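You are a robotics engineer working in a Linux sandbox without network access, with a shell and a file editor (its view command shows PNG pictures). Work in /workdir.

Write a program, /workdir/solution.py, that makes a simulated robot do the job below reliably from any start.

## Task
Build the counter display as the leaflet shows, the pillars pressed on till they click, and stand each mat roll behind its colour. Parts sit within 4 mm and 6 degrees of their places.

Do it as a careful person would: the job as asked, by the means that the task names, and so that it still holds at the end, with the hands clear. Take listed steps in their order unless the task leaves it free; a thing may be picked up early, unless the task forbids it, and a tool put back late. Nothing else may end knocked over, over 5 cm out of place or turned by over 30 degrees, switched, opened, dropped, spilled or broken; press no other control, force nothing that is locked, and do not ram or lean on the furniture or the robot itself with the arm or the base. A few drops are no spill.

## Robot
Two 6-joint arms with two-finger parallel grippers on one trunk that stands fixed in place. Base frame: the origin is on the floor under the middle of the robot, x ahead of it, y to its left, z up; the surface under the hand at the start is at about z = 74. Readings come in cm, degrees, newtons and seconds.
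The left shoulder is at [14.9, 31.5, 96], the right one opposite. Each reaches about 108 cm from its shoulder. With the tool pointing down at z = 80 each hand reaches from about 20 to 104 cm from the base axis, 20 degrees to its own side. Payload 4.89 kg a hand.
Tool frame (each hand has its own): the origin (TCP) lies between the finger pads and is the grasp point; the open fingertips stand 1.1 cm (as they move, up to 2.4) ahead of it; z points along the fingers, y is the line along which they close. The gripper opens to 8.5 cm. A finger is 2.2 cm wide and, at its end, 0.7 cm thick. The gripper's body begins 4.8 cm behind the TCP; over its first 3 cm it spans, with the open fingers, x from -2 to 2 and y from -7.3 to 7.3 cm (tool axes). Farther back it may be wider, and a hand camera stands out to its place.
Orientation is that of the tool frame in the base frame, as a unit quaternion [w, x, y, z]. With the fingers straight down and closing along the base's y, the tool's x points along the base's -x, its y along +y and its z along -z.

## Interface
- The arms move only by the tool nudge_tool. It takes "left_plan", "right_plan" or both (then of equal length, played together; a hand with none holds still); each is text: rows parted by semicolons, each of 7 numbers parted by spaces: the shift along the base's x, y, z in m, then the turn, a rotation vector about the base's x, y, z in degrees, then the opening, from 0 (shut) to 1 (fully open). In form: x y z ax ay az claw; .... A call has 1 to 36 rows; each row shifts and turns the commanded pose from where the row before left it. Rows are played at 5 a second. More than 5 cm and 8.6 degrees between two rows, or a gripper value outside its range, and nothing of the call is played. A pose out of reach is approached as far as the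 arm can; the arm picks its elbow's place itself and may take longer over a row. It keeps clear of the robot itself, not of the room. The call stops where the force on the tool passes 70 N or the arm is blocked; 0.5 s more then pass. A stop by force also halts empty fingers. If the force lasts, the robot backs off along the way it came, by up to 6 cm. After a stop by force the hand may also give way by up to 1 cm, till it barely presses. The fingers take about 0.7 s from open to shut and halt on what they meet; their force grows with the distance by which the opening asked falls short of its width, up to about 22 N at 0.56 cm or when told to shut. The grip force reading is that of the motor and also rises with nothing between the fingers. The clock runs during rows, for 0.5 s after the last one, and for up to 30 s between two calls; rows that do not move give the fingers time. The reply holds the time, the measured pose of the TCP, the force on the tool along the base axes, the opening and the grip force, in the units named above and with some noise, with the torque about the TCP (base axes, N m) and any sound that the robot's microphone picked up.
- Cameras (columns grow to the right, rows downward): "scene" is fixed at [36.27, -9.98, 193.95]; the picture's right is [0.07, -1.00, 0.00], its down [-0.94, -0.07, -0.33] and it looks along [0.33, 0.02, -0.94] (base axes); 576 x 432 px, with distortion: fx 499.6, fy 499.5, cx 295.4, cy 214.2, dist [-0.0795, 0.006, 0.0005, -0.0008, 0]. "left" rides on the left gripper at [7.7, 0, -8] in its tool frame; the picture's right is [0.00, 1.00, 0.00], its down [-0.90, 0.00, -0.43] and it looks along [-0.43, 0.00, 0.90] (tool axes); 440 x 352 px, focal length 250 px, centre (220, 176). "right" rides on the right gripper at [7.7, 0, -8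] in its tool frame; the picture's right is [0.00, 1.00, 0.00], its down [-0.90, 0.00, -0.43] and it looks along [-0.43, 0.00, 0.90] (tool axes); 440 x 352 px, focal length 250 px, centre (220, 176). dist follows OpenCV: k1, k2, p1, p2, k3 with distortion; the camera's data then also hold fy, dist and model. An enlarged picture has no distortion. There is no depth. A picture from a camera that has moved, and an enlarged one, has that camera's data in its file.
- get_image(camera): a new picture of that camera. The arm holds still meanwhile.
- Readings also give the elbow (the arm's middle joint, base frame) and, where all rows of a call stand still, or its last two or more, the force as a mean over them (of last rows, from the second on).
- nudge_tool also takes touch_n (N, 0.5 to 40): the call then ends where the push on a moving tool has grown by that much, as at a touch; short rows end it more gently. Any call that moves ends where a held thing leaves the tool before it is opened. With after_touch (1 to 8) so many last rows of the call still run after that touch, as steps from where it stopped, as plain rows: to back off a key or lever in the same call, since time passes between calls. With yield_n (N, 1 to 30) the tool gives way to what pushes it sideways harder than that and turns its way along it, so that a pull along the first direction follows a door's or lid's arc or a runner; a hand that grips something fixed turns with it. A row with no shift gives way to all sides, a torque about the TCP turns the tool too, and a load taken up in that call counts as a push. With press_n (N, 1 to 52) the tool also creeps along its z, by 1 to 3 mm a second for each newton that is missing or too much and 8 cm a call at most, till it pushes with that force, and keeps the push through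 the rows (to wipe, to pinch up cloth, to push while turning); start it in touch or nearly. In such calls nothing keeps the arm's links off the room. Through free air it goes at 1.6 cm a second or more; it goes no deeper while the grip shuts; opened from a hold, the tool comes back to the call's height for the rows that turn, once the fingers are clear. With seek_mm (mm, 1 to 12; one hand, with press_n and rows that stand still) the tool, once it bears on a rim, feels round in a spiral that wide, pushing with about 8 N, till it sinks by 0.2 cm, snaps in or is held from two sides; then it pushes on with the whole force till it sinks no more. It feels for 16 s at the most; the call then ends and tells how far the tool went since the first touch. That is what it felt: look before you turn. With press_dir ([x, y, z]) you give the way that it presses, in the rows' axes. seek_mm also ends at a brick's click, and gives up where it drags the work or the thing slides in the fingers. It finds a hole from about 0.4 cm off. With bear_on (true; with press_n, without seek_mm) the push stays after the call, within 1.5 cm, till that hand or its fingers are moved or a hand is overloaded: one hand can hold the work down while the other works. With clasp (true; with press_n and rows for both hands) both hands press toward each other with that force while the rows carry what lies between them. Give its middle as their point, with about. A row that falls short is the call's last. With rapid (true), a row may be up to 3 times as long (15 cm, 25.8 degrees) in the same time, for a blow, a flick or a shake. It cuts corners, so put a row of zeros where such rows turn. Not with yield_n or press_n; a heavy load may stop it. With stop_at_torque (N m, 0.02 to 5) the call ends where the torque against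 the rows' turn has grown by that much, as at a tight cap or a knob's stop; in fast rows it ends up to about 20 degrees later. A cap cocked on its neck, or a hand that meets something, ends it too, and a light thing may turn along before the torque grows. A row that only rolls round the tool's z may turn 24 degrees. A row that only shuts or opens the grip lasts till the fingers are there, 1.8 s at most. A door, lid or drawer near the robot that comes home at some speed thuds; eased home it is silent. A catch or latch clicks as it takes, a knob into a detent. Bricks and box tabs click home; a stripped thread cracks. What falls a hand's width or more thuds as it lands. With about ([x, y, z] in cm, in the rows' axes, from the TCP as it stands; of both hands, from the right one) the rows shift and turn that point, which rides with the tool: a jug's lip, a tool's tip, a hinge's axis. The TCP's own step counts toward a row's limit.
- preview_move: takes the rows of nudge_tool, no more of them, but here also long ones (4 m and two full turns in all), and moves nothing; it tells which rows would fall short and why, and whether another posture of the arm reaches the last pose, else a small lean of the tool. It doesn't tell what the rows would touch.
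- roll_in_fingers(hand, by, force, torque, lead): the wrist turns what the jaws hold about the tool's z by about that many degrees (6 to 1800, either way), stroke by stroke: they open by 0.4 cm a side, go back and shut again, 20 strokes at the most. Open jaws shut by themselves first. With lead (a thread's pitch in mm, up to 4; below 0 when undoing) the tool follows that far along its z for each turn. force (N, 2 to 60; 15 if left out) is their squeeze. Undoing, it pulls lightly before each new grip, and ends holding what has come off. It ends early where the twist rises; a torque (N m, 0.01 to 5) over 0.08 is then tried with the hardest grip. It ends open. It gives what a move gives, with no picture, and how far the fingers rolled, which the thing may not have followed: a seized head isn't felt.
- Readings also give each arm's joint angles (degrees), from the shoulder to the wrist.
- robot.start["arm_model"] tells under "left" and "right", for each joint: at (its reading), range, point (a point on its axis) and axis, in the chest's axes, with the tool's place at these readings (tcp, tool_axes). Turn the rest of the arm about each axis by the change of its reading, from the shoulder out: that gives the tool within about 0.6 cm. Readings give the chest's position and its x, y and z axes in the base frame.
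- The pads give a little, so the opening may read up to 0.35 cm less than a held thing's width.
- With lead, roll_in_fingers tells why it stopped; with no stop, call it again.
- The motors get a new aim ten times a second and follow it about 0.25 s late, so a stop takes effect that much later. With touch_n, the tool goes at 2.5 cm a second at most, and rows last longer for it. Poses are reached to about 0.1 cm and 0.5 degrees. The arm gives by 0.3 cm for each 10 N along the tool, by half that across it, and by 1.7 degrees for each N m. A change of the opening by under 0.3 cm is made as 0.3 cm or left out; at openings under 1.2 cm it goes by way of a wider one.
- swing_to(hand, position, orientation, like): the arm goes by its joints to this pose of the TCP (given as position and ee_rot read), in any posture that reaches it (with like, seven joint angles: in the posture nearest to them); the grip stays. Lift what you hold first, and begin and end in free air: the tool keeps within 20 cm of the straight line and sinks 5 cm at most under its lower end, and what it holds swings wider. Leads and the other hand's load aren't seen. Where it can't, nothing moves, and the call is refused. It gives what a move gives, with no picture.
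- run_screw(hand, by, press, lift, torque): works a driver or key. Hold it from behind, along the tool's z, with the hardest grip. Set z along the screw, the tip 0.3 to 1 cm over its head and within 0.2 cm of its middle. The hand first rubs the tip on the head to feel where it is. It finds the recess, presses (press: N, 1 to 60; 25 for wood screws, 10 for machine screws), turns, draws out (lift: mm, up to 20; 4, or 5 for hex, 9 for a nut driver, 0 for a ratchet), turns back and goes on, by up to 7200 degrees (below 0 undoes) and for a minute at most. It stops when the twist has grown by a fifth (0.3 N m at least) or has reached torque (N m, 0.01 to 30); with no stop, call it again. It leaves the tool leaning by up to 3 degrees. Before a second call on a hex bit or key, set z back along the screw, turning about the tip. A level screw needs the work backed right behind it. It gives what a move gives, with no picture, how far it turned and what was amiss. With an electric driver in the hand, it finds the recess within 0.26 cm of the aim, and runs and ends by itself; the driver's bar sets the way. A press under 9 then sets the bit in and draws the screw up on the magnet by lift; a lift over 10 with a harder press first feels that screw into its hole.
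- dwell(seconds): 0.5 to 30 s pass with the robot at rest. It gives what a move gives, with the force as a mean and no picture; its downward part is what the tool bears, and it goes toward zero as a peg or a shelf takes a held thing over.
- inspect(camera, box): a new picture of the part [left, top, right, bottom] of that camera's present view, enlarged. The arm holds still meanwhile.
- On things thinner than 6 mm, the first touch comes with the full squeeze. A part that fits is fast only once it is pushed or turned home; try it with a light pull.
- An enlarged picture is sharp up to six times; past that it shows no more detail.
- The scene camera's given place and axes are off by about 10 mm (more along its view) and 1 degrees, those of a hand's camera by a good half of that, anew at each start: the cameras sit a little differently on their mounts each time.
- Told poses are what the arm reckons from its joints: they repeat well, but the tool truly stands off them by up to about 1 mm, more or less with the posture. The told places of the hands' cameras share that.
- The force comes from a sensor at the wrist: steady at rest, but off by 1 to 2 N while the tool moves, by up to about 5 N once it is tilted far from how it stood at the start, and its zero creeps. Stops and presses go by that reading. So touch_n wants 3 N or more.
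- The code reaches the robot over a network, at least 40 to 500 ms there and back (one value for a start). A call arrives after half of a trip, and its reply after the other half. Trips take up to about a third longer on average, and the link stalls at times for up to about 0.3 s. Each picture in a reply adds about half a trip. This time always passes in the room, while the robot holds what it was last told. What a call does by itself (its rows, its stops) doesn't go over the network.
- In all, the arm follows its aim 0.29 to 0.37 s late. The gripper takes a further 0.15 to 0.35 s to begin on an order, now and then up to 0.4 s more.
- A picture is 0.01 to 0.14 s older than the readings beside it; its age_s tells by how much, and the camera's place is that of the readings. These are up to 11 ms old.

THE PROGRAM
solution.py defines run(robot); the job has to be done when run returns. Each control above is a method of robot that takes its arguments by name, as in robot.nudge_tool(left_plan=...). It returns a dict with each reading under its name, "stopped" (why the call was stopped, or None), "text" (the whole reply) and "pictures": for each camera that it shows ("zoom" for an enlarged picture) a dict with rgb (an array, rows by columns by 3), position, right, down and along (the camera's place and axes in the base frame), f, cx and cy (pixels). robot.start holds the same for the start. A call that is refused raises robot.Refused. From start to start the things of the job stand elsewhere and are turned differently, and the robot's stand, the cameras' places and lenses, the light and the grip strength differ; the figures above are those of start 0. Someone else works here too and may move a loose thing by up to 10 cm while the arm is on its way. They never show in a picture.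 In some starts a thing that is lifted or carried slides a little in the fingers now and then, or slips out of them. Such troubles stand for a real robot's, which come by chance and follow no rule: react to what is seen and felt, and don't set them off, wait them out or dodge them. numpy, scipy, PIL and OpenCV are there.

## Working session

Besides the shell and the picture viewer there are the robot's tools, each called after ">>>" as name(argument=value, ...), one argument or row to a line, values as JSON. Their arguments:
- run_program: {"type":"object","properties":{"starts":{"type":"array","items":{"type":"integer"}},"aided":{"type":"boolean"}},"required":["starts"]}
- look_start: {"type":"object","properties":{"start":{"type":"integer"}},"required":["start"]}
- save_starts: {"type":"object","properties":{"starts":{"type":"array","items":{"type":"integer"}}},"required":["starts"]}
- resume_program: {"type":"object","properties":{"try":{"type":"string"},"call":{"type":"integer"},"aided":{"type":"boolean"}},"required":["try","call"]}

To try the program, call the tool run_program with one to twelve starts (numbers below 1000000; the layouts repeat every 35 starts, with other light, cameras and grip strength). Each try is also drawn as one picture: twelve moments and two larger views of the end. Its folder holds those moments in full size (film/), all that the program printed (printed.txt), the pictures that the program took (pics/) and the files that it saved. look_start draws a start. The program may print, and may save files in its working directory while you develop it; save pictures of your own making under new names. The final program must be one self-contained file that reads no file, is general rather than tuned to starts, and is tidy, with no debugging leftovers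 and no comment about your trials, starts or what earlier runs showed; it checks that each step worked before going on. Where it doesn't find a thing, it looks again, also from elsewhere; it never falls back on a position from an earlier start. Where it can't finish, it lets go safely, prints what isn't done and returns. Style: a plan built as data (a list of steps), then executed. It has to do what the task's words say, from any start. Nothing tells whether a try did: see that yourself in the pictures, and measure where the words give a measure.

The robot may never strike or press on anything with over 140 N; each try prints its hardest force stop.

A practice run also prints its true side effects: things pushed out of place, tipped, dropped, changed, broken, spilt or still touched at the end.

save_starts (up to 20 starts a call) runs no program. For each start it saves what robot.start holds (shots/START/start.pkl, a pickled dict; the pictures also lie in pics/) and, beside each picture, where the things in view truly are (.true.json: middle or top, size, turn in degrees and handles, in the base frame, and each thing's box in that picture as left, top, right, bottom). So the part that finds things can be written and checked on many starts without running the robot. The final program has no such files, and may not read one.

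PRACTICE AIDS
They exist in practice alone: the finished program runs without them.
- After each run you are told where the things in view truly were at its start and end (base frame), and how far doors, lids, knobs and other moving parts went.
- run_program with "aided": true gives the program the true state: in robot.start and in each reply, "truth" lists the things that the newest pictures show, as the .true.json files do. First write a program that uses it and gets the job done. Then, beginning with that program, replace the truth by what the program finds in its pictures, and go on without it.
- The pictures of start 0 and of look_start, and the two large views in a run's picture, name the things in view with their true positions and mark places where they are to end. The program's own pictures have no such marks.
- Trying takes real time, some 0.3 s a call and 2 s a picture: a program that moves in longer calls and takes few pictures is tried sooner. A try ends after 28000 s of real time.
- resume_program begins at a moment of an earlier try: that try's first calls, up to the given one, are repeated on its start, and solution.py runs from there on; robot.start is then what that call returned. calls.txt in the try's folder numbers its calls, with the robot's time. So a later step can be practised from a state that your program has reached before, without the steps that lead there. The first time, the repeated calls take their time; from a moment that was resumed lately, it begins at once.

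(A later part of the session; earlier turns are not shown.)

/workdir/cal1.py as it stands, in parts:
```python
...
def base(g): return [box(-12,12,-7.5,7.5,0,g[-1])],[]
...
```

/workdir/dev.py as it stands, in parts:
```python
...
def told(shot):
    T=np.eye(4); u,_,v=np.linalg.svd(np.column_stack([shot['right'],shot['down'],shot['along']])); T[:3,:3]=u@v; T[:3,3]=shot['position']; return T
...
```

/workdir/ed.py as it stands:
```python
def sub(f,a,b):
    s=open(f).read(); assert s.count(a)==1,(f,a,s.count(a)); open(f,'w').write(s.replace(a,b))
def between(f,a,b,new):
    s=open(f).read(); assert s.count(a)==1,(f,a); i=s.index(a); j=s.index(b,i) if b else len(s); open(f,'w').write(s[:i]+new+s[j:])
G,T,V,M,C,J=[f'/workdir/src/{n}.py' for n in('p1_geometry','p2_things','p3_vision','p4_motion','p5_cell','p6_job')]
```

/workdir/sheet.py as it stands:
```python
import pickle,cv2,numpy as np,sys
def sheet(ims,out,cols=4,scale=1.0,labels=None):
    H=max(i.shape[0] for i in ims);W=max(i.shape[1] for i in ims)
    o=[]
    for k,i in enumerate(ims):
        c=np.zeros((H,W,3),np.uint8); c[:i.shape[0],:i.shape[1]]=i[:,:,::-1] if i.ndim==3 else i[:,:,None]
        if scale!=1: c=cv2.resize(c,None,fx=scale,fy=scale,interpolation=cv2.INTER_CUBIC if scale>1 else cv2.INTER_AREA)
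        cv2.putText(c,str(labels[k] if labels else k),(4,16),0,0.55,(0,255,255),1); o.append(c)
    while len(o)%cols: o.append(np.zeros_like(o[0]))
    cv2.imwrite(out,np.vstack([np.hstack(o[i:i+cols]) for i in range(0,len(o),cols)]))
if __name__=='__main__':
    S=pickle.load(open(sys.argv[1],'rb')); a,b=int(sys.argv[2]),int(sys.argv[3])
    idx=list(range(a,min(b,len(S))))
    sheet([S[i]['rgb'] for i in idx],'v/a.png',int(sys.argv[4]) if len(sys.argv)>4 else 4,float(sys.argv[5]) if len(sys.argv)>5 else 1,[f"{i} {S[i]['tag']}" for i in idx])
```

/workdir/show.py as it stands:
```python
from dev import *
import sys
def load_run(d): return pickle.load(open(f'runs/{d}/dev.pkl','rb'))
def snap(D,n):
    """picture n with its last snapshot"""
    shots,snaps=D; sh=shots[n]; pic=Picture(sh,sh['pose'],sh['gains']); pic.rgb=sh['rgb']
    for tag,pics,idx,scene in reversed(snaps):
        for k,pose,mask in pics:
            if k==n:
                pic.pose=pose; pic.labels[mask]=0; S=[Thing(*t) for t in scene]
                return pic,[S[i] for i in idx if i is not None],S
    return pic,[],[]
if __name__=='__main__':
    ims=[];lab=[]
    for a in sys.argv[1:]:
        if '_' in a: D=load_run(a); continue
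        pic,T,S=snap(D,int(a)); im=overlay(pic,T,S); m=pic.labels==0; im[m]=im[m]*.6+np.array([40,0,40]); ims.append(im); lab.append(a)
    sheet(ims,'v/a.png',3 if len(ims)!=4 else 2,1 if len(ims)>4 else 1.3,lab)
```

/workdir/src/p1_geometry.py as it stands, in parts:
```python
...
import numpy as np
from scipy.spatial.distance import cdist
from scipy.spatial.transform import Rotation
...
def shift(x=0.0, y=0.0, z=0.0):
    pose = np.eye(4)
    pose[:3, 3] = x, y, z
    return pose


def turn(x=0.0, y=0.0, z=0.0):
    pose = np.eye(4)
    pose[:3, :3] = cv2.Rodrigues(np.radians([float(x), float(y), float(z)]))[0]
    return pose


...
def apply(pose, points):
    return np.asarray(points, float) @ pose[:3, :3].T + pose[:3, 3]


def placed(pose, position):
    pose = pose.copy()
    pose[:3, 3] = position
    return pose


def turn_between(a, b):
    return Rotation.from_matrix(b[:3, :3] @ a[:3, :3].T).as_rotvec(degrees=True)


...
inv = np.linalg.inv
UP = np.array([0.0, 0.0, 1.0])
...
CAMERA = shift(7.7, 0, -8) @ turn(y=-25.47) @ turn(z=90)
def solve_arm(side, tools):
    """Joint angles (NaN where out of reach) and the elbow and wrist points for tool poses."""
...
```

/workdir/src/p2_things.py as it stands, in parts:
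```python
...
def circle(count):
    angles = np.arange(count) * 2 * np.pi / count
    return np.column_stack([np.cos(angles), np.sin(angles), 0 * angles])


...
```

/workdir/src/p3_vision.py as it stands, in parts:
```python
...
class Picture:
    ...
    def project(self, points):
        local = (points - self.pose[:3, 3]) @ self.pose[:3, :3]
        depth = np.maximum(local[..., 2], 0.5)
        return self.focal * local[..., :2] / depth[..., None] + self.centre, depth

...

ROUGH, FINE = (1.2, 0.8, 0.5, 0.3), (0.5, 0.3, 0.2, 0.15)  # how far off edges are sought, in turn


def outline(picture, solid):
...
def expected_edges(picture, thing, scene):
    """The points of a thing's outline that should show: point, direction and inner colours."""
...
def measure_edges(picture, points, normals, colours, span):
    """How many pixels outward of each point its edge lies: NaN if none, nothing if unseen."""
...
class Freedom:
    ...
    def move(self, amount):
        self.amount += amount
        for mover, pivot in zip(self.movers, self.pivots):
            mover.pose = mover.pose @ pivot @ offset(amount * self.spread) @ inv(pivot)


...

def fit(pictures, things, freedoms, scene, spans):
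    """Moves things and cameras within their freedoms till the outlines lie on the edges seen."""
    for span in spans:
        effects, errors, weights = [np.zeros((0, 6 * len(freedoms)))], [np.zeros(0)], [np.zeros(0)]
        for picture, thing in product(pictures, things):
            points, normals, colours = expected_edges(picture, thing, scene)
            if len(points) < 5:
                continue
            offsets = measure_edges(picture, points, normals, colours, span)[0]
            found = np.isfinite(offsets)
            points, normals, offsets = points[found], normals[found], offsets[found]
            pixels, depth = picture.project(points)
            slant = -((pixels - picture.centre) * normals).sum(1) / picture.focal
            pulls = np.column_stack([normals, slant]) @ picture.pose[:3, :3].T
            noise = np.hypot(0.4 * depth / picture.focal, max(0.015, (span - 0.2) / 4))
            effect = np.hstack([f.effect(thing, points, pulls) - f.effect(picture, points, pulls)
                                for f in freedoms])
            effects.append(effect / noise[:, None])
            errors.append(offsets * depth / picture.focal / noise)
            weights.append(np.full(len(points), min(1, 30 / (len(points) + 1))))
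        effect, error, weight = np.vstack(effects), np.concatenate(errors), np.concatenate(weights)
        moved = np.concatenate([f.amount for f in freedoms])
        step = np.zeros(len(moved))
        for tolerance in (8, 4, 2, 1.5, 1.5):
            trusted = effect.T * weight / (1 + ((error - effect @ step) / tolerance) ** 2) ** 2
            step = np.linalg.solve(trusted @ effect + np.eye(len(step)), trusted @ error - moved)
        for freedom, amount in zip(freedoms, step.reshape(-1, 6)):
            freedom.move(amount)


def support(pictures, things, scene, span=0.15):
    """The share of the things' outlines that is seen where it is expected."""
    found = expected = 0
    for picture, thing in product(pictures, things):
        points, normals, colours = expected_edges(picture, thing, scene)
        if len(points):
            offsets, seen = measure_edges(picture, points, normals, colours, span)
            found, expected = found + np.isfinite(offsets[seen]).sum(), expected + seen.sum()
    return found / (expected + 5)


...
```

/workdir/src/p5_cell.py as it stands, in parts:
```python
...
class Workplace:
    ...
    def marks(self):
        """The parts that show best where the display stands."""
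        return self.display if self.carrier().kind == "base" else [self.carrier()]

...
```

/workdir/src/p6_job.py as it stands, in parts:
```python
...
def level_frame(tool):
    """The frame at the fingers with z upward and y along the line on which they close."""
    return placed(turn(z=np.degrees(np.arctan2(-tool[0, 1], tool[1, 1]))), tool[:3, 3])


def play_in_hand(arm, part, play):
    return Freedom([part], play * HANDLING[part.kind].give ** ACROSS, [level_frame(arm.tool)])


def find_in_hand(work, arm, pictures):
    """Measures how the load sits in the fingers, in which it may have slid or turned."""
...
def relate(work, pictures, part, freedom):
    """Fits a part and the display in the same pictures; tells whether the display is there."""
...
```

```bash
cd /workdir && cut -c1-260 runs/025_start11/log.txt | head -150
```

```text
  79.2 #32   LOCATE True base* 0.96 deck 0.96 leaf 0.82 card 0.71 [-.36 -.08 0] red  0.59 pink 0.73 purp 0.64 red  0.65 pink 0.73 purp 0.70 roll 0.91 pill 0.92 pill 0.90 pill 0.93 pill 0.88
  79.2 #32  STEP pillar 1 on its stud
 115.0 #33    PICK pillar left grip 5 tilt 30 at [75.30 -29.47 74] cost 0.0
 123.2 #35     settle pillar True pic 14 moved [-.33 -.07 0] sup 0.92 err [-.33 -.04 .05] tilt 0.0/0
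 128.1 #37     . l 5 None   p [74.73, -29.36, 79.02] F [0.0, 0.2, -0.2] gap 3.81
 137.2 #42    sight True pic 15 inhand [-.16 .01 .33] [.36 1.09 -.23] sup 0.85 carrier [-.10 -.21] 0.22 sup 0.94 err [-.02 -.14 -.23] tilt 1.5/0 | err [-.20 -.24 0] yaw 0.3
 139.6 #44    sight True pic 16 inhand [-.03 0 .03] [-.01 .25 .02] sup 0.87 carrier [-.06 .01] 0.05 sup 0.93 err [.10 -.11 -.29] tilt 0.2/1 | err [-.26 -.23 0] yaw 0.3
 143.6 #46    . l 9    p [96.01, 5.39, 81.96] F [-0.1, 0.1, 0.7] gap 1.95
 145.1 #48    sight True pic 17 inhand [.01 0 -.01] [.03 .10 -.01] sup 0.84 carrier [-.01 -.03] 0.03 sup 0.93 err [.06 -.17 -.21] tilt 0.7/1 | err [-.27 -.25 0] yaw 0.4
 149.0 #50    . l 9    p [95.91, 5.32, 81.95] F [-0.7, 0.2, 1.4] gap 1.95
 150.5 #52    sight True pic 18 inhand [.01 0 0] [-.04 -.07 .02] sup 0.86 carrier [.01 .02] -0.03 sup 0.93 err [-.01 -.12 -.27] tilt 0.2/2 | err [-.26 -.24 0] yaw 0.3
 155.9 #55    . l 9    p [96.18, 5.54, 81.96] F [-0.5, -0.2, 0.9] gap 1.95
 157.5 #57    sight True pic 19 inhand [-.03 0 .01] [-.02 .18 .01] sup 0.91 carrier [0 -.01] 0.01 sup 0.95 err [.07 -.15 -.24] tilt 0.1/2 | err [-.26 -.24 0] yaw 0.3
 159.5 #59    sight True pic 20 inhand [0 0 0] [0 .06 -.01] sup 0.88 carrier [.02 -.02] 0.01 sup 0.95 err [.03 -.12 -.23] tilt 0.1/2 | err [-.24 -.26 0] yaw 0.3
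 164.9 #62    . l 9    p [95.84, 5.21, 81.95] F [-0.7, 0.0, 1.4] gap 1.95
 166.7 #64    sight True pic 21 inhand [0 0 0] [-.04 .07 .01] sup 0.88 carrier [-.03 .02] -0.01 sup 0.95 err [.08 -.16 -.19] tilt 0.3/2 | err [-.26 -.24 0] yaw 0.3
 168.7 #66    sight True pic 22 inhand [.01 0 -.01] [.01 .03 .01] sup 0.89 carrier [-.01 .01] -0.01 sup 0.95 err [.08 -.09 -.22] tilt 0.3/2 | err [-.28 -.24 0] yaw 0.3
 174.1 #69    . l 9    p [95.88, 5.56, 81.96] F [0.0, 0.3, 0.0] gap 1.95
 175.6 #71    sight True pic 23 inhand [0 0 0] [-.01 .02 .01] sup 0.89 carrier [.03 0] -0.06 sup 0.95 err [.02 -.10 -.22] tilt 0.4/1 | err [-.25 -.24 0] yaw 0.3
 177.6 #73    sight True pic 24 inhand [-.03 0 .02] [.02 .16 -.02] sup 0.89 carrier [.05 .01] 0.09 sup 0.93 err [.03 -.13 -.22] tilt 0.1/2 | err [-.19 -.23 0] yaw 0.3
 183.0 #76    . l 9    p [96.05, 5.2, 81.95] F [-1.0, 0.1, 1.1] gap 1.95
 184.6 #78    sight True pic 25 inhand [0 0 -.01] [-.01 .13 .01] sup 0.87 carrier [-.09 0] -0.03 sup 0.94 err [.06 -.10 -.28] tilt 0.4/2 | err [-.28 -.23 0] yaw 0.3
 186.6 #80    sight True pic 26 inhand [.01 0 -.01] [.03 .15 -.02] sup 0.86 carrier [-.02 0] 0.01 sup 0.95 err [.02 -.16 -.19] tilt 0.2/2 | err [-.29 -.24 0] yaw 0.3
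 192.5 #83    . l 9    p [96.18, 5.37, 81.09] F [-0.2, 0.1, 1.5] gap 1.95
 195.0 #84    . l 20  heard snap p [96.28, 5.4, 80.93] F [2.9, -2.0, 1.4] gap 1.95
 195.0 #84   press_home -> True
 200.9 #87  STEP pillar 2 on its stud
 208.1 #88    PICK pillar right grip 5 tilt 30 at [78.57 -20.88 74] cost 0.0
 212.9 #90     settle pillar True pic 27 moved [-.03 -.08 0] sup 0.95 err [.04 -.05 .05] tilt 0.0/0
 217.6 #92     . r 5 None   p [78.23, -20.94, 79.09] F [-0.1, -2.3, -1.1] gap 3.75
 225.7 #97    sight True pic 28 inhand [-.17 .01 .34] [-.06 2.35 .03] sup 0.90 carrier [.35 .21] -0.51 sup 0.92 err [.30 .09 -.14] tilt 2.2/0 | err [.06 -.03 0] yaw -0.2
 228.3 #99    sight True pic 29 inhand [.02 0 0] [.03 -.22 -.01] sup 0.84 carrier [-.07 .02] -0.35 sup 0.95 err [.30 .09 -.18] tilt 0.1/2 | err [-.01 -.01 0] yaw -0.5
 232.4 #101   . r 9    p [96.46, -6.34, 81.95] F [-0.1, -2.2, 0.8] gap 2.01
 234.1 #103   sight True pic 30 inhand [.02 0 0] [.02 -.25 -.02] sup 0.88 carrier [-.01 0] -0.07 sup 0.94 err [.26 .07 -.15] tilt 0.1/2 | err [-.02 -.01 0] yaw -0.6
 238.3 #105   . r 9    p [96.47, -6.33, 81.96] F [-0.1, -1.5, 0.2] gap 2.01
 239.8 #107   sight True pic 31 inhand [.02 0 -.01] [.03 -.38 -.02] sup 0.88 carrier [0 .01] -0.01 sup 0.95 err [.28 .04 -.18] tilt 0.0/2 | err [-.03 .01 0] yaw -0.6
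 245.2 #110   . r 9    p [96.49, -6.18, 81.99] F [-0.2, -1.5, 0.8] gap 2.01
 246.7 #112   sight True pic 32 inhand [-.01 0 .01] [.01 -.02 0] sup 0.84 carrier [-.01 0] 0.01 sup 0.94 err [.29 .10 -.17] tilt 0.3/1 | err [-.03 .01 0] yaw -0.6
 248.9 #114   sight True pic 33 inhand [.01 0 -.01] [.01 -.05 .01] sup 0.90 carrier [.03 .01] 0.02 sup 0.95 err [.25 .08 -.17] tilt 0.3/2 | err [0 .01 0] yaw -0.6
 254.3 #117   . r 9    p [96.43, -6.44, 81.95] F [-0.1, -1.5, 0.6] gap 2.01
 255.9 #119   sight True pic 34 inhand [0 0 0] [-.02 .06 .01] sup 0.89 carrier [-.03 0] 0.02 sup 0.95 err [.31 .11 -.24] tilt 0.2/1 | err [-.03 .02 0] yaw -0.6
 258.0 #121   sight True pic 35 inhand [0 0 -.01] [.02 -.13 -.02] sup 0.89 carrier [.01 -.01] -0.02 sup 0.95 err [.30 .05 -.15] tilt 0.3/1 | err [-.02 .01 0] yaw -0.6
 263.5 #124   . r 9    p [96.39, -6.14, 81.96] F [-0.3, -1.0, 0.6] gap 2.01
 265.1 #126   sight True pic 36 inhand [0 0 0] [.02 0 -.01] sup 0.89 carrier [0 .01] 0.01 sup 0.95 err [.25 .11 -.14] tilt 0.6/1 | err [-.02 .02 0] yaw -0.6
 267.1 #128   sight True pic 37 inhand [0 0 0] [-.01 -.03 .01] sup 0.89 carrier [-.02 .01] -0.15 sup 0.95 err [.31 .08 -.20] tilt 0.1/1 | err [-.04 .04 0] yaw -0.7
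 272.6 #131   . r 9    p [96.6, -6.42, 81.98] F [0.0, -2.1, -0.1] gap 2.01
 274.1 #133   sight True pic 38 inhand [0 0 -.01] [-.03 .14 .01] sup 0.89 carrier [0 -.03] 0.04 sup 0.94 err [.23 .05 -.25] tilt 0.5/1 | err [-.04 .01 0] yaw -0.7
 276.2 #135   sight True pic 39 inhand [0 0 .01] [.03 .01 -.01] sup 0.86 carrier [0 .02] -0.03 sup 0.95 err [.28 .10 -.25] tilt 0.4/1 | err [-.04 .02 0] yaw -0.7
 281.7 #138   . r 9 None   p [96.7, -6.24, 81.1] F [-0.7, -0.9, 6.6] gap 2.01
 284.2 #139   . r 20 None heard snap p [96.75, -6.19, 80.06] F [-1.4, -1.1, 21.7] gap 2.01
 284.2 #139  press_home -> True
 290.3 #142  !! fit_part Trouble the arm has fallen short
 290.3 #142 free_hands -> 
 334.1 #156  LOCATE True base* 0.97 pill* 0.90 deck 0.98 leaf 0.88 card 0.74 [-.35 .04 0] red  0.68 pink 0.74 purp 0.69 red  0.68 pink 0.71 purp 0.71 roll 0.91 pill 0.94 pill 0.91 pill 0.90
 334.1 #156 STEP pillar 2 on its stud
 350.0 #157   PICK pillar right grip 6 tilt 45 at [96.99 -5.97 76] cost 0.0
 356.3 #159    settle pillar True pic 46 moved [.23 -.08 0] sup 0.92 err [.12 .06 -.05] tilt 0.0/0
 361.6 #161    . r 5 None   p [96.68, -6.22, 80.87] F [-0.2, -1.9, -0.8] gap 3.81
 368.8 #166   sight False pic 47 inhand [-.13 .03 .23] [.65 1.62 -.65] sup 0.87 carrier [0 0] 0.00 sup 0.06 err [.31 .16 0] tilt 1.7/5 | err [-1.15 -1.33 -3.70] yaw 7.2
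 372.3 #169   settle base False pic 48 moved [0 0 0] sup 0.06 err [-1.15 -1.33 -3.70] yaw 7.2 tilt 0.0/5
 372.3 #169   !! put_in Trouble the display is not where it was
 379.6 #173    . r 4    p [103.24, -6.23, 80.88] F [0.8, -1.1, -1.7] gap 1.95
 385.0 #176   set_down -> 
 385.0 #176  put_down -> 
 385.0 #176 free_hands -> 
 428.5 #190   settle base False pic 51 moved [0 0 0] sup 0.04 err [-7.25 -1.13 0] yaw 6.2 tilt 0.0/0
 428.5 #190  LOCATE True base* 0.97 pill* 0.89 deck 0.98 leaf 0.87 card 0.70 [-.33 .03 0] red  0.69 pink 0.74 purp 0.69 red  0.65 pink 0.76 purp 0.73 roll 0.91 pill 0.91 pill 0.87 pill 0.92
 428.5 #190 STEP pillar 2 on its stud
 445.0 #191   PICK pillar right grip 6 tilt 45 at [103.65 -5.99 75.90] cost 0.0
 451.4 #193    settle pillar True pic 57 moved [.18 0 0] sup 0.91 err [.17 .12 -.15] tilt 0.7/0
 457.4 #195    . r 5 None   p [103.55, -6.47, 80.71] F [-0.1, -1.0, 0.1] gap 3.84
 465.4 #200   sight False pic 58 inhand [-.05 -.13 .06] [.84 2.64 -.81] sup 0.43 carrier [0 0] -0.00 sup 0.04 err [.27 -.05 .34] tilt 2.9/6 | err [-5.97 -4.30 -3.40] yaw 40.2
 469.4 #203   settle base False pic 59 moved [0 0 0] sup 0.04 err [-5.97 -4.30 -3.40] yaw 40.2 tilt 0.0/6
 469.4 #203   !! put_in Trouble the display is not where it was
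 477.0 #207    . r 4    p [103.46, -14.03, 81.3] F [-0.2, -2.4, -1.8] gap 2.01
 482.6 #210   set_down -> 
 482.6 #210  put_down -> 
 482.6 #210 free_hands -> 
 525.6 #224   settle base False pic 62 moved [0 0 0] sup 0.08 err [-5.97 3.40 0] yaw 35.2 tilt 0.0/0
 525.6 #224  LOCATE True base* 0.92 pill* 0.80 deck 0.99 leaf 0.88 card 0.75 [-.34 .03 0] red  0.68 pink 0.73 purp 0.70 red  0.65 pink 0.74 purp 0.71 roll 0.91 pill 0.95 pill 0.70 [-.09 .18 .31] pill 0.91
 525.6 #224 STEP pillar 2 on its stud
 542.0 #225   PICK pillar right grip 5 tilt 30 at [103.70 -13.71 76.36] cost 0.1
 548.2 #227    settle pillar True pic 68 moved [-.17 -.25 0] sup 0.68 err [-.27 -.07 .31] tilt 0.2/0
 553.7 #229    . r 5 None   p [103.11, -13.89, 81.42] F [0.4, -1.9, -0.5] gap 3.81
 562.4 #234   sight False pic 69 inhand [-.12 -.09 .15] [-.44 -4.95 .25] sup 0.76 carrier [0 0] 0.00 sup 0.05 err [-.03 -.09 .35] tilt 4.9/13 | err [2.99 2.64 -2.90] yaw -25.9
 566.4 #237   settle base False pic 70 moved [0 0 0] sup 0.05 err [2.99 2.64 -2.90] yaw -25.9 tilt 0.0/13
 566.4 #237   !! put_in Trouble the display is not where it was
 574.9 #241    . r 4    p [87.54, -14.18, 81.44] F [1.0, -1.5, -3.6] gap 2.01
 581.3 #244   set_down -> 
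 581.3 #244  put_down -> 
 581.3 #244 free_hands -> 
 624.1 #258   settle base False pic 73 moved [0 0 0] sup 0.02 err [20.79 3.74 0] yaw -29.9 tilt 0.0/0
 624.1 #258  LOCATE True base* 0.92 pill* 0.94 deck 0.98 leaf 0.89 card 0.76 [-.34 .06 0] red  0.67 pink 0.74 purp 0.65 red  0.67 pink 0.71 purp 0.71 roll 0.91 pill 0.85 pill 0.80 [.15 -.07 -.48] pill 0.91
 624.1 #258 STEP pillar 2 on its stud
 641.5 #259   PICK pillar right grip 4 tilt 15 at [87.98 -14.07 75.57] cost 0.0
 647.3 #261    settle pillar True pic 79 moved [.31 .14 0] sup 0.93 err [.46 .07 -.48] tilt 0.4/0
 652.3 #263    . r 5 None   p [88.05, -14.0, 80.64] F [-0.3, -1.7, 0.4] gap 3.84
 659.4 #268   sight False pic 80 inhand [.76 .04 -.17] [.93 -13.89 -.34] sup 0.85 carrier [0 0] -0.00 sup 0.02 err [.32 -.01 -.39] tilt 13.3/15 | err [-.56 -.05 -2.90] yaw 0.8
 663.3 #271   settle base False pic 81 moved [0 0 0] sup 0.02 err [-.56 -.05 -2.90] yaw 0.8 tilt 0.0/15
 663.3 #271   settle base False pic 81 moved [0 0 0] sup 0.33 err [44.78 31.70 -9.30] yaw 27.7 tilt 0.0/53
 663.3 #271   !! put_in Trouble the display is not where it was
 670.8 #275    . r 4    p [89.15, -13.66, 81.83] F [0.1, 0.4, 4.2] gap 2.17
 676.6 #278   set_down -> 
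 676.6 #278  put_down -> 
 676.6 #278 free_hands -> 
 682.8 #279 FINAL card 38.48/0 deck 28.83/0 pill 0.11/0 pill 0.14/0 pill 10.75/90 pill 16.04/53 pill 16.40/53 pill 2.97/7 pill 24.28/90 pill 5.01/15 pill 5.11/15 pill 5.66/7 pill 5.70/15 pill 8.67/97 roll 19.40/0 roll 20.60/0 roll 25.12/0 roll 26.33/0 roll 30.
 682.8 #279 END real 568s cpu 126s pics 84
```

```bash
cd /workdir && sed -n 137,144p runs/025_start11/calls.txt | cut -c1-700; cat dev.py | head -60; cat t26.py
```

```text
137 279.6 s nudge_tool
138 281.7 s nudge_tool
139 284.2 s nudge_tool
140 286.8 s nudge_tool
141 288.3 s nudge_tool
142 290.3 s nudge_tool
143 297.2 s nudge_tool
144 300.9 s nudge_tool
import glob,pickle,time,numpy as np,cv2
from sheet import sheet
np.set_printoptions(precision=2,suppress=True,linewidth=170)
exec(''.join(open(f).read() for f in sorted(glob.glob('/workdir/src/p*.py'))))
STARTS=(1,2,3,5,6,9,10,11,14,17,18,22)
def told(shot):
    T=np.eye(4); u,_,v=np.linalg.svd(np.column_stack([shot['right'],shot['down'],shot['along']])); T[:3,:3]=u@v; T[:3,3]=shot['position']; return T
def dataset(s):
    S=pickle.load(open(f'/workdir/runs/008_start{s}/shots.pkl','rb')); P=[]
    for side in('right','left'):
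        q=[p for p in S if p['side']==side]
        off=np.mean([(told(p)@inv(CAMERA))[:3,3]-p['p'] for p in q],0)
        for p in q:
            cam=shift(*-off)@told(p); pic=Picture(p,cam,np.ones(3,np.float32)); pic.side=side; pic.tag=p['tag']; pic.rgb=p['rgb']; pic.told=cam.copy()
            b=hand_balls(p['gap']); b[:,:3]=apply(cam@inv(CAMERA),b[:,:3]); pic.blot(b,0.5); P.append(pic)
    T={(t['name'],tuple(t['centre'])):t for p in S for t in p['truth']}
    return P,list(T.values())
PAL=np.zeros((256,3),np.uint8)
for k,c in zip((TABLE,FLOOR,WHITE,DARK,WOOD,RED,PINK,PURPLE),((90,130,220),(0,120,0),(255,255,255),(60,60,60),(220,160,60),(255,0,0),(255,150,200),(130,0,200))): PAL[k]=c
def overlay(pic,things,scene,span=.15,scale=1):
    im=cv2.resize(pic.rgb,None,fx=scale,fy=scale,interpolation=cv2.INTER_CUBIC)
    for t in things:
        if t.kind=='card holder': continue
        P,N,C=expected_edges(pic,t,scene)
        if not len(P): continue
        o,seen=measure_edges(pic,P,N,C,span)
        for u,a,b in zip(pic.project(P)[0],o,seen):
            cv2.circle(im,tuple(np.int32((u+.5)*scale).tolist()),1,(0,255,0) if np.isfinite(a) else (255,0,255) if b else (255,255,0),-1)
    return im
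from show import *
import dev, types
dev.between_pads=lambda tool,pose,hold: pose
res={}
for d in sys.argv[1:]:
    D=load_run(d); shots,snaps=D; last=None
    for tag,pics,idx,scene in snaps:
        if tag!='sight' or scene[idx[0]][0] in('deck','card'): continue
        if idx[0]==last: continue
        last=idx[0]
        n=pics[0][0]; pic,T,S=snap(D,n); part=T[0]
        c=apply(part.pose,[0,0,3.55 if part.kind=='pillar' else 7.5])
        q=min(shots[n]['truth'],key=lambda x:np.linalg.norm(c-x['centre']))
        if q['tilt']>1: continue
        true=part.pose.copy(); ax=true[:3,2]*np.sign(true[2,2]); true=turn(*np.degrees(np.cross(ax,UP)))@true
        true[:3,3]=0; true[:3,3]=q['centre']-apply(true,[0,0,3.55 if part.kind=='pillar' else 7.5])
        o=[]
        for slide in (0,.8,1.5):
            part.pose=shift(z=slide)@true
            arm=types.SimpleNamespace(load=part,tool=pic.pose@inv(CAMERA),grip=0,hold=lambda p:None)
            work=types.SimpleNamespace(all_but=lambda p:[t for t in S if t is not p])
            dev.find_in_hand(work,arm,[pic])
            e=part.corners()-replace(part,pose=true).corners(); low=e[np.argsort(part.corners()[:,2])[:32]].mean(0)
            o.append((np.linalg.norm(low[:2]),low[2]))
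        res.setdefault(part.kind[:4],[]).append(np.ravel(o))
for k,v in res.items(): print(k); print(np.array(v))
```

```bash
cd /workdir && cat > t28.py <<'E'
from show import *
D=load_run('025_start11'); sh=D[0][39]
tool=told(sh)@inv(CAMERA); tool=placed(tool,[96.75,-6.19,80.06])
for b in (0,2,4,5,6): print(b,solve_arm('right',tool@shift(z=-b))[0], (tool@shift(z=-b))[:3,3])
sh=D[0][40]; print(sh['position'])
E
python3 t28.py; ls runs/025_start11 runs/025_start11/film
```

```text
0 [[ 13.32  68.7   45.31 145.45  88.71  -1.26]] [96.75 -6.19 80.06]
2 [[ 13.28  65.65  48.97 146.06  88.69  -1.29]] [95.75 -6.47 81.77]
4 [[ 13.25  62.74  52.27 146.45  88.67  -1.32]] [94.74 -6.76 83.47]
5 [[ 13.24  61.33  53.8  146.56  88.66  -1.33]] [94.24 -6.9  84.32]
6 [[ 13.22  59.94  55.26 146.63  88.66  -1.35]] [93.74 -7.04 85.18]
[ 51.43 -24.98 120.47]
runs/025_start11:
calls.txt
dev.pkl
film
film.png
log.txt
pics
printed.txt
solution.py

runs/025_start11/film:
00_0s.png
01_33s.png
02_61s.png
03_115s.png
04_147s.png
05_185s.png
06_232s.png
07_288s.png
08_369s.png
09_445s.png
10_554s.png
11_683s.png
```

```bash
cd /workdir && ls runs | wc -l; grep -l "slipped" runs/*/printed.txt | while read f; do echo $f; grep slipped $f; done; grep -h -B3 -A1 "left the tool\|leaves the\|slipped" runs/025_start7/log.txt runs/025_start8/log.txt runs/024_start9/log.txt | cut -c1-330; grep -l "left the\|has left" runs/*/log.txt; for r in 016 017 018 019 020 021 022 023 024 025; do echo == $r; python3 sm.py $r 2>/dev/null| cut -c1-330; done
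```

```text
60
runs/013_start6/printed.txt
pillar 2 on its stud: the pillar has slipped out of the fingers
runs/025_start7/printed.txt
the header card in its slot: the card has slipped out of the fingers
runs/025_start8/printed.txt
the header card in its slot: the card has slipped out of the fingers
 669.8 #268   PICK card left grip 46 tilt 20 at [91.24 23.48 75.60] cost 0.2
 680.5 #271    settle card True pic 69 moved [.06 -.07 0] sup 0.75 err [0 -.08 0] yaw 0.8 tilt 0.0/0
 685.3 #273    . l 5 None   p [91.18, 23.2, 89.76] F [0.7, -0.9, 1.1] gap 6.0
 690.1 #276    . l None stopped in row 4 (left hand): the held thing left the tool; the commanded pose is now the measured one   p [91.09, 23.19, 93.21] F [0.7, -1.0, 0.7] gap 0.0
 690.1 #276    !! pick_up Trouble the card has slipped out of the fingers
 690.1 #276 free_hands -> 
--
 483.4 #218   PICK card left grip 46 tilt 20 at [94.39 25.13 75.60] cost 0.1
 493.7 #221    settle card True pic 52 moved [.15 .09 0] sup 0.77 err [.04 .01 0] yaw 0.2 tilt 0.0/0
 498.0 #223    . l 5 None   p [94.39, 25.01, 89.62] F [-0.7, -1.2, 1.1] gap 5.98
 509.8 #228     . l None stopped in row 7 (left hand): the held thing left the tool; the commanded pose is now the measured one   p [86.51, 11.14, 102.72] F [-1.0, -1.1, 0.9] gap 0.0
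 509.8 #228     !! travel Trouble the card has slipped out of the fingers
 509.8 #228 free_hands -> 
--
 528.9 #228   PICK card left grip 50 tilt 55 at [103.05 37.46 75.60] cost 9.8
 541.1 #231    settle card True pic 52 moved [.12 .16 0] sup 0.83 err [.07 .12 0] yaw -0.2 tilt 0.0/0
 545.7 #233    . l 5 None   p [103.15, 38.3, 89.42] F [0.1, -1.4, -1.3] gap 6.03
 548.9 #235    . l None stopped in row 1 (left hand): the held thing left the tool; the commanded pose is now the measured one   p [103.17, 38.38, 89.39] F [-0.5, -1.9, -1.1] gap 0.39
 567.9 #241   sight True pic 53 inhand [-.07 .01 .04] [-.07 .08 .01] sup 0.71 carrier [.05 .12] -0.04 sup 0.91 err [.07 -.04 -.01] yaw -0.2 tilt 0.4/0 | err [.15 .01 0] yaw -0.2
runs/009_start6/log.txt
runs/013_start6/log.txt
runs/024_start9/log.txt
runs/025_start7/log.txt
runs/025_start8/log.txt
== 016
start0 P1:R15 P2:R0 P3:R45 P4:L-45 do:R-0 fr:R15 br:R15 fp:L15 bp:L15 fp:L0x10(slid0.8/7 ! the purple roll does not go in) fp:L0x0(! the purple roll is not where it w) fp:L0x10(slid0.7/3 ! the purple roll does not go in) fp:L0x10(slid0.1/5 slid0.7/2 ! the purple roll does not go in) fp:x0(! no grip serves for the purple rol) 114
start6 P1:R0 P2:R0 P3:L0 P4:R0 do:R-0 br:R0x10(slid0.1/5 ! the red roll does not go in) br:R15x0(! the red roll is not where it was) br:R15x0(! the red roll is not where it was) br:R15x10(slid0.3/5 slid0.9/3 ! the red roll does not go in) br:x0(! no red roll is to be seen) 933.4s  
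== 017
start0 P1:R15 P2:R0 P3:R45 P4:L-45 do:R-0 fr:R20 br:R20x0(! no free way) br:R20x3(slid0.7/1) fp:L20 bp:L20 fp:L20 bp:R20 hc:L-40 671.0s  
start6 P1:R0 P2:R0 P3:L0 P4:R0 do:R-0 br:R20 bp:R20 fr:R20 bp:R20 fp:L20 fp:L20 hc:L40 541.9s  
== 018
start1 P1:R15 P2:R0 P3:R0 P4:R-45 do:R-15 bp:R20 bp:L20 fp:L20 br:L20 fp:L20 fr:x0(! no grip serves for the red roll) fr:L20 hc:L-55x10(! the card does not go in) hc:x10(! the card does not go in) hc:x10(! the card does not go in) hc:x10(! the card does not go in) hc:x10(! the card does not go in ! the pose is out of reach) 1225
start2 P1:L15x2 P2:R0 P3:R0 P4:L-45x0(gone ! the display is not where it was) P4:R0 do:R-0 br:L20 fr:L20 bp:L20 fp:L20 bp:L20x3 fp:L20 hc:L-55x0(! the fingers missed the card) hc:L-55x0(! the fingers missed the card) hc:L-55x0(! the fingers missed the card) hc:L-55x0(! the fingers missed the card) hc:L-55x0(! the fingers missed 
start3 P1:R15(slid0.1/4) P2:L0 P3:R0 P4:R0 do:R0x6 fp:R20 fp:L20 fr:R20 bp:L20x2 bp:R20 br:L20 hc:L55x0(! the card is not where it was ! no free way ! no free way ! no free way ! no free way) 541.6s  
start9 P1:L30x0(gone gone gone gone gone gone gone gone gone gone ! the pillar does not go in) P1:L30x0(gone gone gone gone gone gone gone gone gone gone ! the pillar does not go in) P1:L30x0(gone gone gone gone gone gone gone gone gone gone ! the pillar does not go in) P1:L30x0(gone gone gone gone gone gone gone gone gone gone 
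== 019
start1 P1:R15 P2:R15 P3:L15 P4:L45 do:R0L30 bp:R20 bp:L20 fp:L20x3 br:L20 fp:L20 fr:L20 hc:L55x3(! the card does not sit right) hc:L55x0(! the card has moved) hc:L-55x0(! the card has moved) hc:L55x0(! the card has moved) hc:L-55x0(! the card has moved) 831.2s  
start2 P1:L15 P2:R15 P3:R15 P4:R45 do:R-0 br:L20 fr:L20 bp:L20 fp:L20 bp:L20x3 fp:L20x3 hc:L-55x0(! something is in the way to the ca) hc:L-55x0(! something is in the way to the ca) hc:L-55 737.8s  
start3 P1:R15(slid0.2/3) P2:L15 P3:L15 P4:R15(slid0.2/3) do:R0 fp:R20 fp:L20 fr:R20 bp:L20x2 bp:R20 br:R20 hc:L-55x0(! the card is not where it was) hc:L-55x0(! the card is not where it was) hc:L-55x0(! the card is not where it was) hc:L-55x0(! the card is not where it was) hc:L-55x0(! the card is not where it was) 733.9s  
start5 P1:L15 P2:R15 P3:L45 P4:L45x2 do:R-0x12(! the deck does not go in) do:R0x12(! the deck does not go in) do:R0x0(! the deck is not where it was) do:R0x12(! the deck does not go in) do:R0x12(! the deck does not go in) 1153.8s  
start9 P1:L30 P2:L30(! the pillar does not sit right) P2:L30x0(gone ! the display is not where it was ! the pose is out of reach ! the pose is out of reach ! the pose is out of reach ! the pose is out of reach) 255.4s  
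start18 P1:L15 P2:R15 P3:R15 P4:R15 do:R-45x0(! the deck is not where it was) do:R-15R0(! the deck is not in its seat) do:x0(! no deck is to be seen) do:x0(! no deck is to be seen) do:x0(! no deck is to be seen) 647.3s  
== 020
== 021
== 022
== 023
== 024
start1 P1:R15 P2:R15 P3:L15 P4:L45 do:R0L30 bp:R20 bp:L20 fp:L20 br:L20 fp:L20 fr:L20 hc:L55 636.0s  | pill0.10/0x4 deck0.00/0x1 roll0.17/0x6 card0.26/2x1 
start3 P1:R15(slid0.2/3) P2:L15 P3:L15 P4:R15(slid0.2/4) do:R0 fp:R20 fp:L20 fr:R20 bp:L20 bp:R20 br:R20 hc:L-55 612.5s  | pill0.14/0x4 deck0.00/0x1 roll0.21/0x6 card0.13/0x1 
start4 P1:R15 P2:R15 P3:R15 P4:R45x0(! the pillar is not where it was) P4:R65 do:R-0 br:R20 fr:L20x0(! no free way ! no free way ! no free way ! no free way ! no free way ! no free way) 478.2s  | pill0.16/0x4 deck0.10/0x1 roll8.40/0x9 card29.50/0x1 
start5 P1:L30 P2:R15 P3:L45 P4:L45 do:R-0 fr:L20 br:L20 fp:L20 bp:L20 fp:L20 bp:L20 hc:L-55 620.0s  | pill0.08/0x4 deck0.00/0x1 roll0.11/0x6 card0.07/0x1 
start9 P1:L30 P2:L30 P3:L15 P4:L45 do:R0L0 fp:L20 bp:L20 fp:L20 bp:L20 fr:L20 br:L20 hc:L55 638.6s  | pill0.08/0x4 deck0.10/0x1 roll0.18/0x6 card0.23/2x1 
start18 P1:L15 P2:R15 P3:R15 P4:R15 do:R-45R-0 fr:R20 fp:R20 fp:L20 br:L20 bp:L20 bp:L20 hc:L-55x5(gone gone ! the display is not where it was) hc:R-0 757.5s  | pill0.10/0x4 deck0.00/0x1 roll0.20/0x6 card0.25/2x1 
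== 025
start4 P1:R15 P2:R15 P3:R15 P4:R45 do:R-0 br:R20 fr:R20 bp:L20 fp:L20 bp:L20 fp:L20 hc:L40 645.4s  | pill0.11/0x4 deck0.10/0x1 roll0.20/0x6 card0.12/0x1 
start7 P1:L30 P2:R15 P3:R15 P4:R45x2 do:R15x0(! the deck is not where it was) do:R15 fp:R20 bp:L30 fp:L20 bp:L20 fr:L20 br:L20(! the display is not where it was) br:R20 hc:L20x0(! the card has slipped out of the f) hc:L-20 840.8s  | pill0.14/0x4 deck0.00/0x1 roll0.12/0x6 card0.10/0x1 
start8 P1:L15 P2:R15 P3:L15 P4:L15 do:R-0 fp:R20 bp:L20 fp:L20 bp:L20 fr:L20 br:L20 hc:L20x0(! the card has slipped out of the f) hc:x0(! no card is to be seen) hc:x0(! no card is to be seen) hc:x0(! no card is to be seen) hc:x0(! no card is to be seen) 860.5s  | pill0.08/0x4 deck0.00/0x1 roll0.21/0x6 card32.95/97x1 
start10 P1:R30 P2:R15 P3:R45(slid0.2/3 tips) P4:L45 do:R0x4 fp:R20 bp:L30 fp:L20 bp:L20 fr:L20 br:L20 hc:L20 685.4s  | pill0.10/0x4 deck0.00/0x1 roll0.20/0x6 card0.08/0x1 
start11 P1:L30x7 P2:R30x7(! the arm has fallen short) P2:R45x0(gone ! the display is not where it was) P2:R45x0(gone ! the display is not where it was) P2:R30x0(gone ! the display is not where it was) P2:R15x0(gone ! the display is not where it was) 682.8s  | pill8.67/97x12 deck28.83/0x1 roll32.09/0x6 card38.48/0x1 
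start12 P1:L30 P2:R30 P3:R15 P4:R45 do:R30x0(! the deck is not where it was) do:R15 fp:L20 bp:L20 fp:L20 bp:L20 fr:R20 br:L20 hc:L40 762.5s  | pill0.13/0x4 deck0.00/0x1 roll0.19/0x6 card0.12/0x1 
start13 P1:L15 P2:R30 P3:L15 P4:R45 do:R-15x0(! the deck is not where it was) do:R-0 br:L20 fr:L20 bp:L20 fp:L20 bp:L20 fp:L20 hc:L40 670.7s  | pill0.13/0x4 deck0.00/0x1 roll0.10/0x6 card0.10/0x1 
start14 P1:R30 P2:R15 P3:R45 P4:L45x2 do:R15 fp:R20 bp:L45 fp:R20 bp:R20 fr:R20 br:L20 hc:L-55 607.7s  | pill0.12/0x4 deck0.14/0x1 roll0.27/0x6 card0.10/0x1 
```

```bash
cd /workdir && cp -r src src_025 && cat > t29.py <<'E'
# pillar-vs-stud relative error when fitted from the true pose
from show import *
import dev, types
from multiprocessing import Pool
dev.between_pads=lambda tool,pose,hold: pose
def one(d):
    D=load_run(d); shots,snaps=D; seen={}; out=[]
    for tag,pics,idx,scene in snaps:
        if tag!='sight' or scene[idx[0]][0]!='pillar': continue
        key=(idx[0],len(idx))
        if seen.get(key,0)>=2: continue
        seen[key]=seen.get(key,0)+1
        n=pics[0][0]; pic,T,S=snap(D,n); part=T[0]; marks=T[1:]; base=marks[0]
        c=apply(part.pose,[0,0,3.55])
        q=min(shots[n]['truth'],key=lambda x:np.linalg.norm(c-x['centre']))
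        b=[x for x in shots[n]['truth'] if x['name']=='display base']
        if q['tilt']>0 or not b or b[0]['tilt']>0: continue
        b=b[0]
        true=part.pose.copy(); ax=true[:3,2]; true=turn(*np.degrees(np.cross(ax,UP)))@true
        true[:3,3]=np.array(q['centre'])-3.55*UP
        if np.linalg.norm(apply(base.pose,[0,0,1.5])-b['centre'])>1: continue
        part.pose=true.copy()
        arm=types.SimpleNamespace(load=part,tool=pic.pose@inv(CAMERA),grip=0,hold=lambda p:None)
        work=types.SimpleNamespace(all_but=lambda p:[t for t in S if t is not p],marks=lambda:marks,display=marks,things=S)
        dev.find_in_hand(work,arm,[pic])
        dev.relate(work,[pic],part,dev.play_in_hand(arm,part,dev.STEADY))
        e=(part.pose-true)[:3,3]; eb=apply(base.pose,[0,0,1.5])-b['centre']
        F=level_frame(arm.tool)[:3,:3]
        out.append((d,n,*(e-eb)@F,*turn_between(true,part.pose)@F,*eb[:2]))
    return out
if __name__=='__main__':
    ds=[d.split('/')[1] for r in sys.argv[1].split(',') for d in sorted(glob.glob(f'runs/{r}_*'))]
    R=Pool(8).map(one,ds)
    for d,r in zip(ds,R):
        if r and len(sys.argv)>2: v=np.array([x[2:] for x in r]); print(d,len(v),'mean',v.mean(0)[[0,1,2,4]],'max',np.abs(v).max(0)[[0,1,2,4]],'base',np.abs(v).max(0)[6:])
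    v=np.array([x[2:] for r in R for x in r]); print('ALL',len(v),'mean',v.mean(0)[[0,1,2,4]],'rms',np.sqrt((v**2).mean(0))[[0,1,2,4]],'max',np.abs(v).max(0)[[0,1,2,4]])
E
nproc; time OMP_NUM_THREADS=1 python3 t29.py 024,025 v
```

```text
2
024_start1 3 mean [-0.    0.04 -0.03 -0.17] max [0.03 0.07 0.04 0.7 ] base [0.03 0.06]
024_start18 3 mean [-0.01  0.05  0.   -0.77] max [0.08 0.08 0.03 1.41] base [0.07 0.21]
024_start3 3 mean [ 0.02 -0.05 -0.1  -2.04] max [0.08 0.09 0.19 4.53] base [0.08 0.04]
024_start4 4 mean [-0.02 -0.   -0.    0.55] max [0.04 0.06 0.05 1.27] base [0.11 0.07]
024_start5 6 mean [-0.01 -0.    0.04 -0.68] max [0.06 0.06 0.08 1.04] base [0.1  0.12]
024_start9 4 mean [ 0.02 -0.03 -0.03 -0.67] max [0.04 0.09 0.08 2.08] base [0.09 0.08]
025_start10 5 mean [ 0.11  0.05 -0.06 -0.78] max [0.18 0.09 0.11 2.92] base [0.21 0.28]
025_start11 2 mean [ 0.1   0.06 -0.17  0.81] max [0.2  0.09 0.23 4.85] base [0.2  0.24]
025_start12 2 mean [ 0.04 -0.03 -0.04 -0.02] max [0.08 0.06 0.08 0.67] base [0.05 0.05]
025_start13 2 mean [ 0.03  0.01 -0.04 -1.27] max [0.04 0.01 0.05 1.91] base [0.02 0.04]
025_start14 2 mean [ 0.01 -0.02 -0.03  0.1 ] max [0.11 0.02 0.04 0.12] base [0.07 0.02]
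025_start4 3 mean [-0.04 -0.02  0.02  0.27] max [0.08 0.07 0.02 0.38] base [0.06 0.09]
025_start7 4 mean [ 0.05  0.01 -0.06  0.4 ] max [0.12 0.08 0.12 2.26] base [0.15 0.11]
025_start8 4 mean [ 0.02 -0.01 -0.03 -1.12] max [0.08 0.03 0.05 1.54] base [0.06 0.01]
ALL 47 mean [ 0.02  0.   -0.03 -0.43] rms [0.07 0.05 0.07 1.51] max [0.2  0.09 0.23 4.85]
real	0m7.082s
user	0m12.817s
sys	0m0.758s
```

```bash
cd /workdir && python3 - <<'E'
from ed import *
between(V,'def fit(pictures','def support(','''def edge_errors(picture, thing, scene, freedoms, span):
    """For each edge point found: its weight, its error and what moves it, in units of its noise."""
    points, normals, colours = expected_edges(picture, thing, scene)
    offsets = measure_edges(picture, points, normals, colours, span)[0] if len(points) > 4 else [np.nan]
    found = np.nonzero(np.isfinite(offsets))[0]
    points, normals, offsets = points[found], normals[found], np.take(offsets, found)
    pixels, depth = picture.project(points)
    slant = -((pixels - picture.centre) * normals).sum(1) / picture.focal
    pulls = np.column_stack([normals, slant]) @ picture.pose[:3, :3].T
    noise = np.hypot(0.4 * depth / picture.focal, max(0.015, (span - 0.2) / 4))
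    effect = np.hstack([f.effect(thing, points, pulls) - f.effect(picture, points, pulls) for f in freedoms])
    return (np.full(len(points), min(1, 30 / (len(points) + 1))), offsets * depth / picture.focal / noise,
            effect / noise[:, None], (BLOOM * depth / noise)[:, None])


def fit(pictures, things, freedoms, scene, spans):
    """Moves things and cameras within their freedoms till the outlines lie on the edges seen."""
    for span in spans:
        weights, errors, effects, blooms = zip(*(edge_errors(picture, thing, scene, freedoms, span)
                                                 for picture, thing in product(pictures, things)))
        weight, error = np.concatenate(weights), np.concatenate(errors)
        effect = np.hstack([np.vstack(effects), block_diag(*blooms)])
        moved = np.concatenate([f.amount for f in freedoms] + [np.zeros(len(blooms))])
        step = np.zeros(len(moved))
        for tolerance in (8, 4, 2, 1.5, 1.5):
            trusted = effect.T * weight / (1 + ((error - effect @ step) / tolerance) ** 2) ** 2
            step = np.linalg.solve(trusted @ effect + np.eye(len(step)), trusted @ error - moved)
        for freedom, amount in zip(freedoms, step[:-len(blooms)].reshape(-1, 6)):
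            freedom.move(amount)


''')
sub(V,"# how far off edges are sought, in turn\n","# how far off edges are sought, in turn\nBLOOM = 0.0015  # blur makes a whole outline look wider or narrower, by about this angle in radians\n")
sub(G,"from scipy.spatial.distance","from scipy.linalg import block_diag\nfrom scipy.spatial.distance")
E
for b in 0.00001 0.001 0.002 0.004; do sed -i "s/^BLOOM = [0-9.]*/BLOOM = $b/" src/p3_vision.py; echo $b; OMP_NUM_THREADS=1 python3 t29.py 024,025; done
```

```text
0.00001
ALL 47 mean [ 0.02  0.   -0.03 -0.45] rms [0.07 0.05 0.07 1.47] max [0.2  0.09 0.23 4.51]
0.001
ALL 47 mean [ 0.02  0.   -0.03 -0.48] rms [0.07 0.05 0.06 1.4 ] max [0.18 0.13 0.23 3.8 ]
0.002
ALL 47 mean [ 0.02  0.   -0.03 -0.45] rms [0.07 0.05 0.06 1.45] max [0.18 0.14 0.22 4.5 ]
0.004
ALL 47 mean [ 0.02  0.   -0.03 -0.45] rms [0.08 0.05 0.06 1.45] max [0.18 0.15 0.22 4.64]
```

```bash
cd /workdir && cp src_025/*.py src/ && cat > t30.py <<'E'
from show import *
ims=[];lab=[]
for a in sys.argv[1:]:
    if '_' in a: D=load_run(a); continue
    n=int(a); pic,T,S=snap(D,n); part=T[0]
    c=apply(part.pose,[0,0,3.55]); q=min(D[0][n]['truth'],key=lambda x:np.linalg.norm(c-x['centre']))
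    true=part.pose.copy(); ax=true[:3,2]; true=turn(*np.degrees(np.cross(ax,UP)))@true
    true[:3,3]=np.array(q['centre'])-3.55*UP; part.pose=true
    k=3; im=cv2.resize(pic.rgb,None,fx=k,fy=k,interpolation=cv2.INTER_CUBIC)
    im=np.uint8(255*(im/255.)**.6)
    P,N,C=expected_edges(pic,part,S); o,seen=measure_edges(pic,P,N,C,.3); U=pic.project(P)[0]
    for u,nn,oo in zip(U,N,o):
        cv2.circle(im,tuple(np.int32((u+.5)*k).tolist()),1,(255,0,0),-1)
        if np.isfinite(oo): cv2.circle(im,tuple(np.int32((u+nn*oo+.5)*k).tolist()),2,(0,255,0),-1)
    m=np.int32(U.mean(0)*k); x0=np.clip(m[0]-250,0,im.shape[1]-500); y0=np.clip(m[1]-280,0,im.shape[0]-560)
    ims.append(im[y0:y0+560,x0:x0+500]); lab.append(a); print(n,q['tilt'],pic.focal)
sheet(ims,'v/a.png',3,1,lab)
E
grep -h "sight" runs/024_start3/log.txt | head -3 | cut -c1-200; python3 t30.py 025_start11 15 28 024_start3 15
```

```text
 121.1 #41    sight True pic 15 inhand [.25 0 .02] [-.10 -3.45 -.03] sup 0.75 carrier [-.09 -.07] 0.02 sup 0.94 err [-.21 -.15 -.11] tilt 3.5/0 | err [-.08 -.04 0] yaw -0.1
 122.9 #43    sight True pic 16 inhand [-.05 -.01 .04] [-.15 .52 .04] sup 0.84 carrier [-.04 -.03] 0.00 sup 0.94 err [-.22 -.12 -.13] tilt 0.7/4 | err [-.12 -.08 0] yaw -0.1
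 156.7 #59    sight True pic 18 inhand [.08 .04 .01] [.40 -1.19 -.09] sup 0.88 carrier [.17 .12] -0.18 sup 0.94 err [.05 0 -.05] tilt 1.5/1 | err [.05 .05 0] yaw -0.3
15 0 305.3
28 0 287.0
15 0 345.5
```

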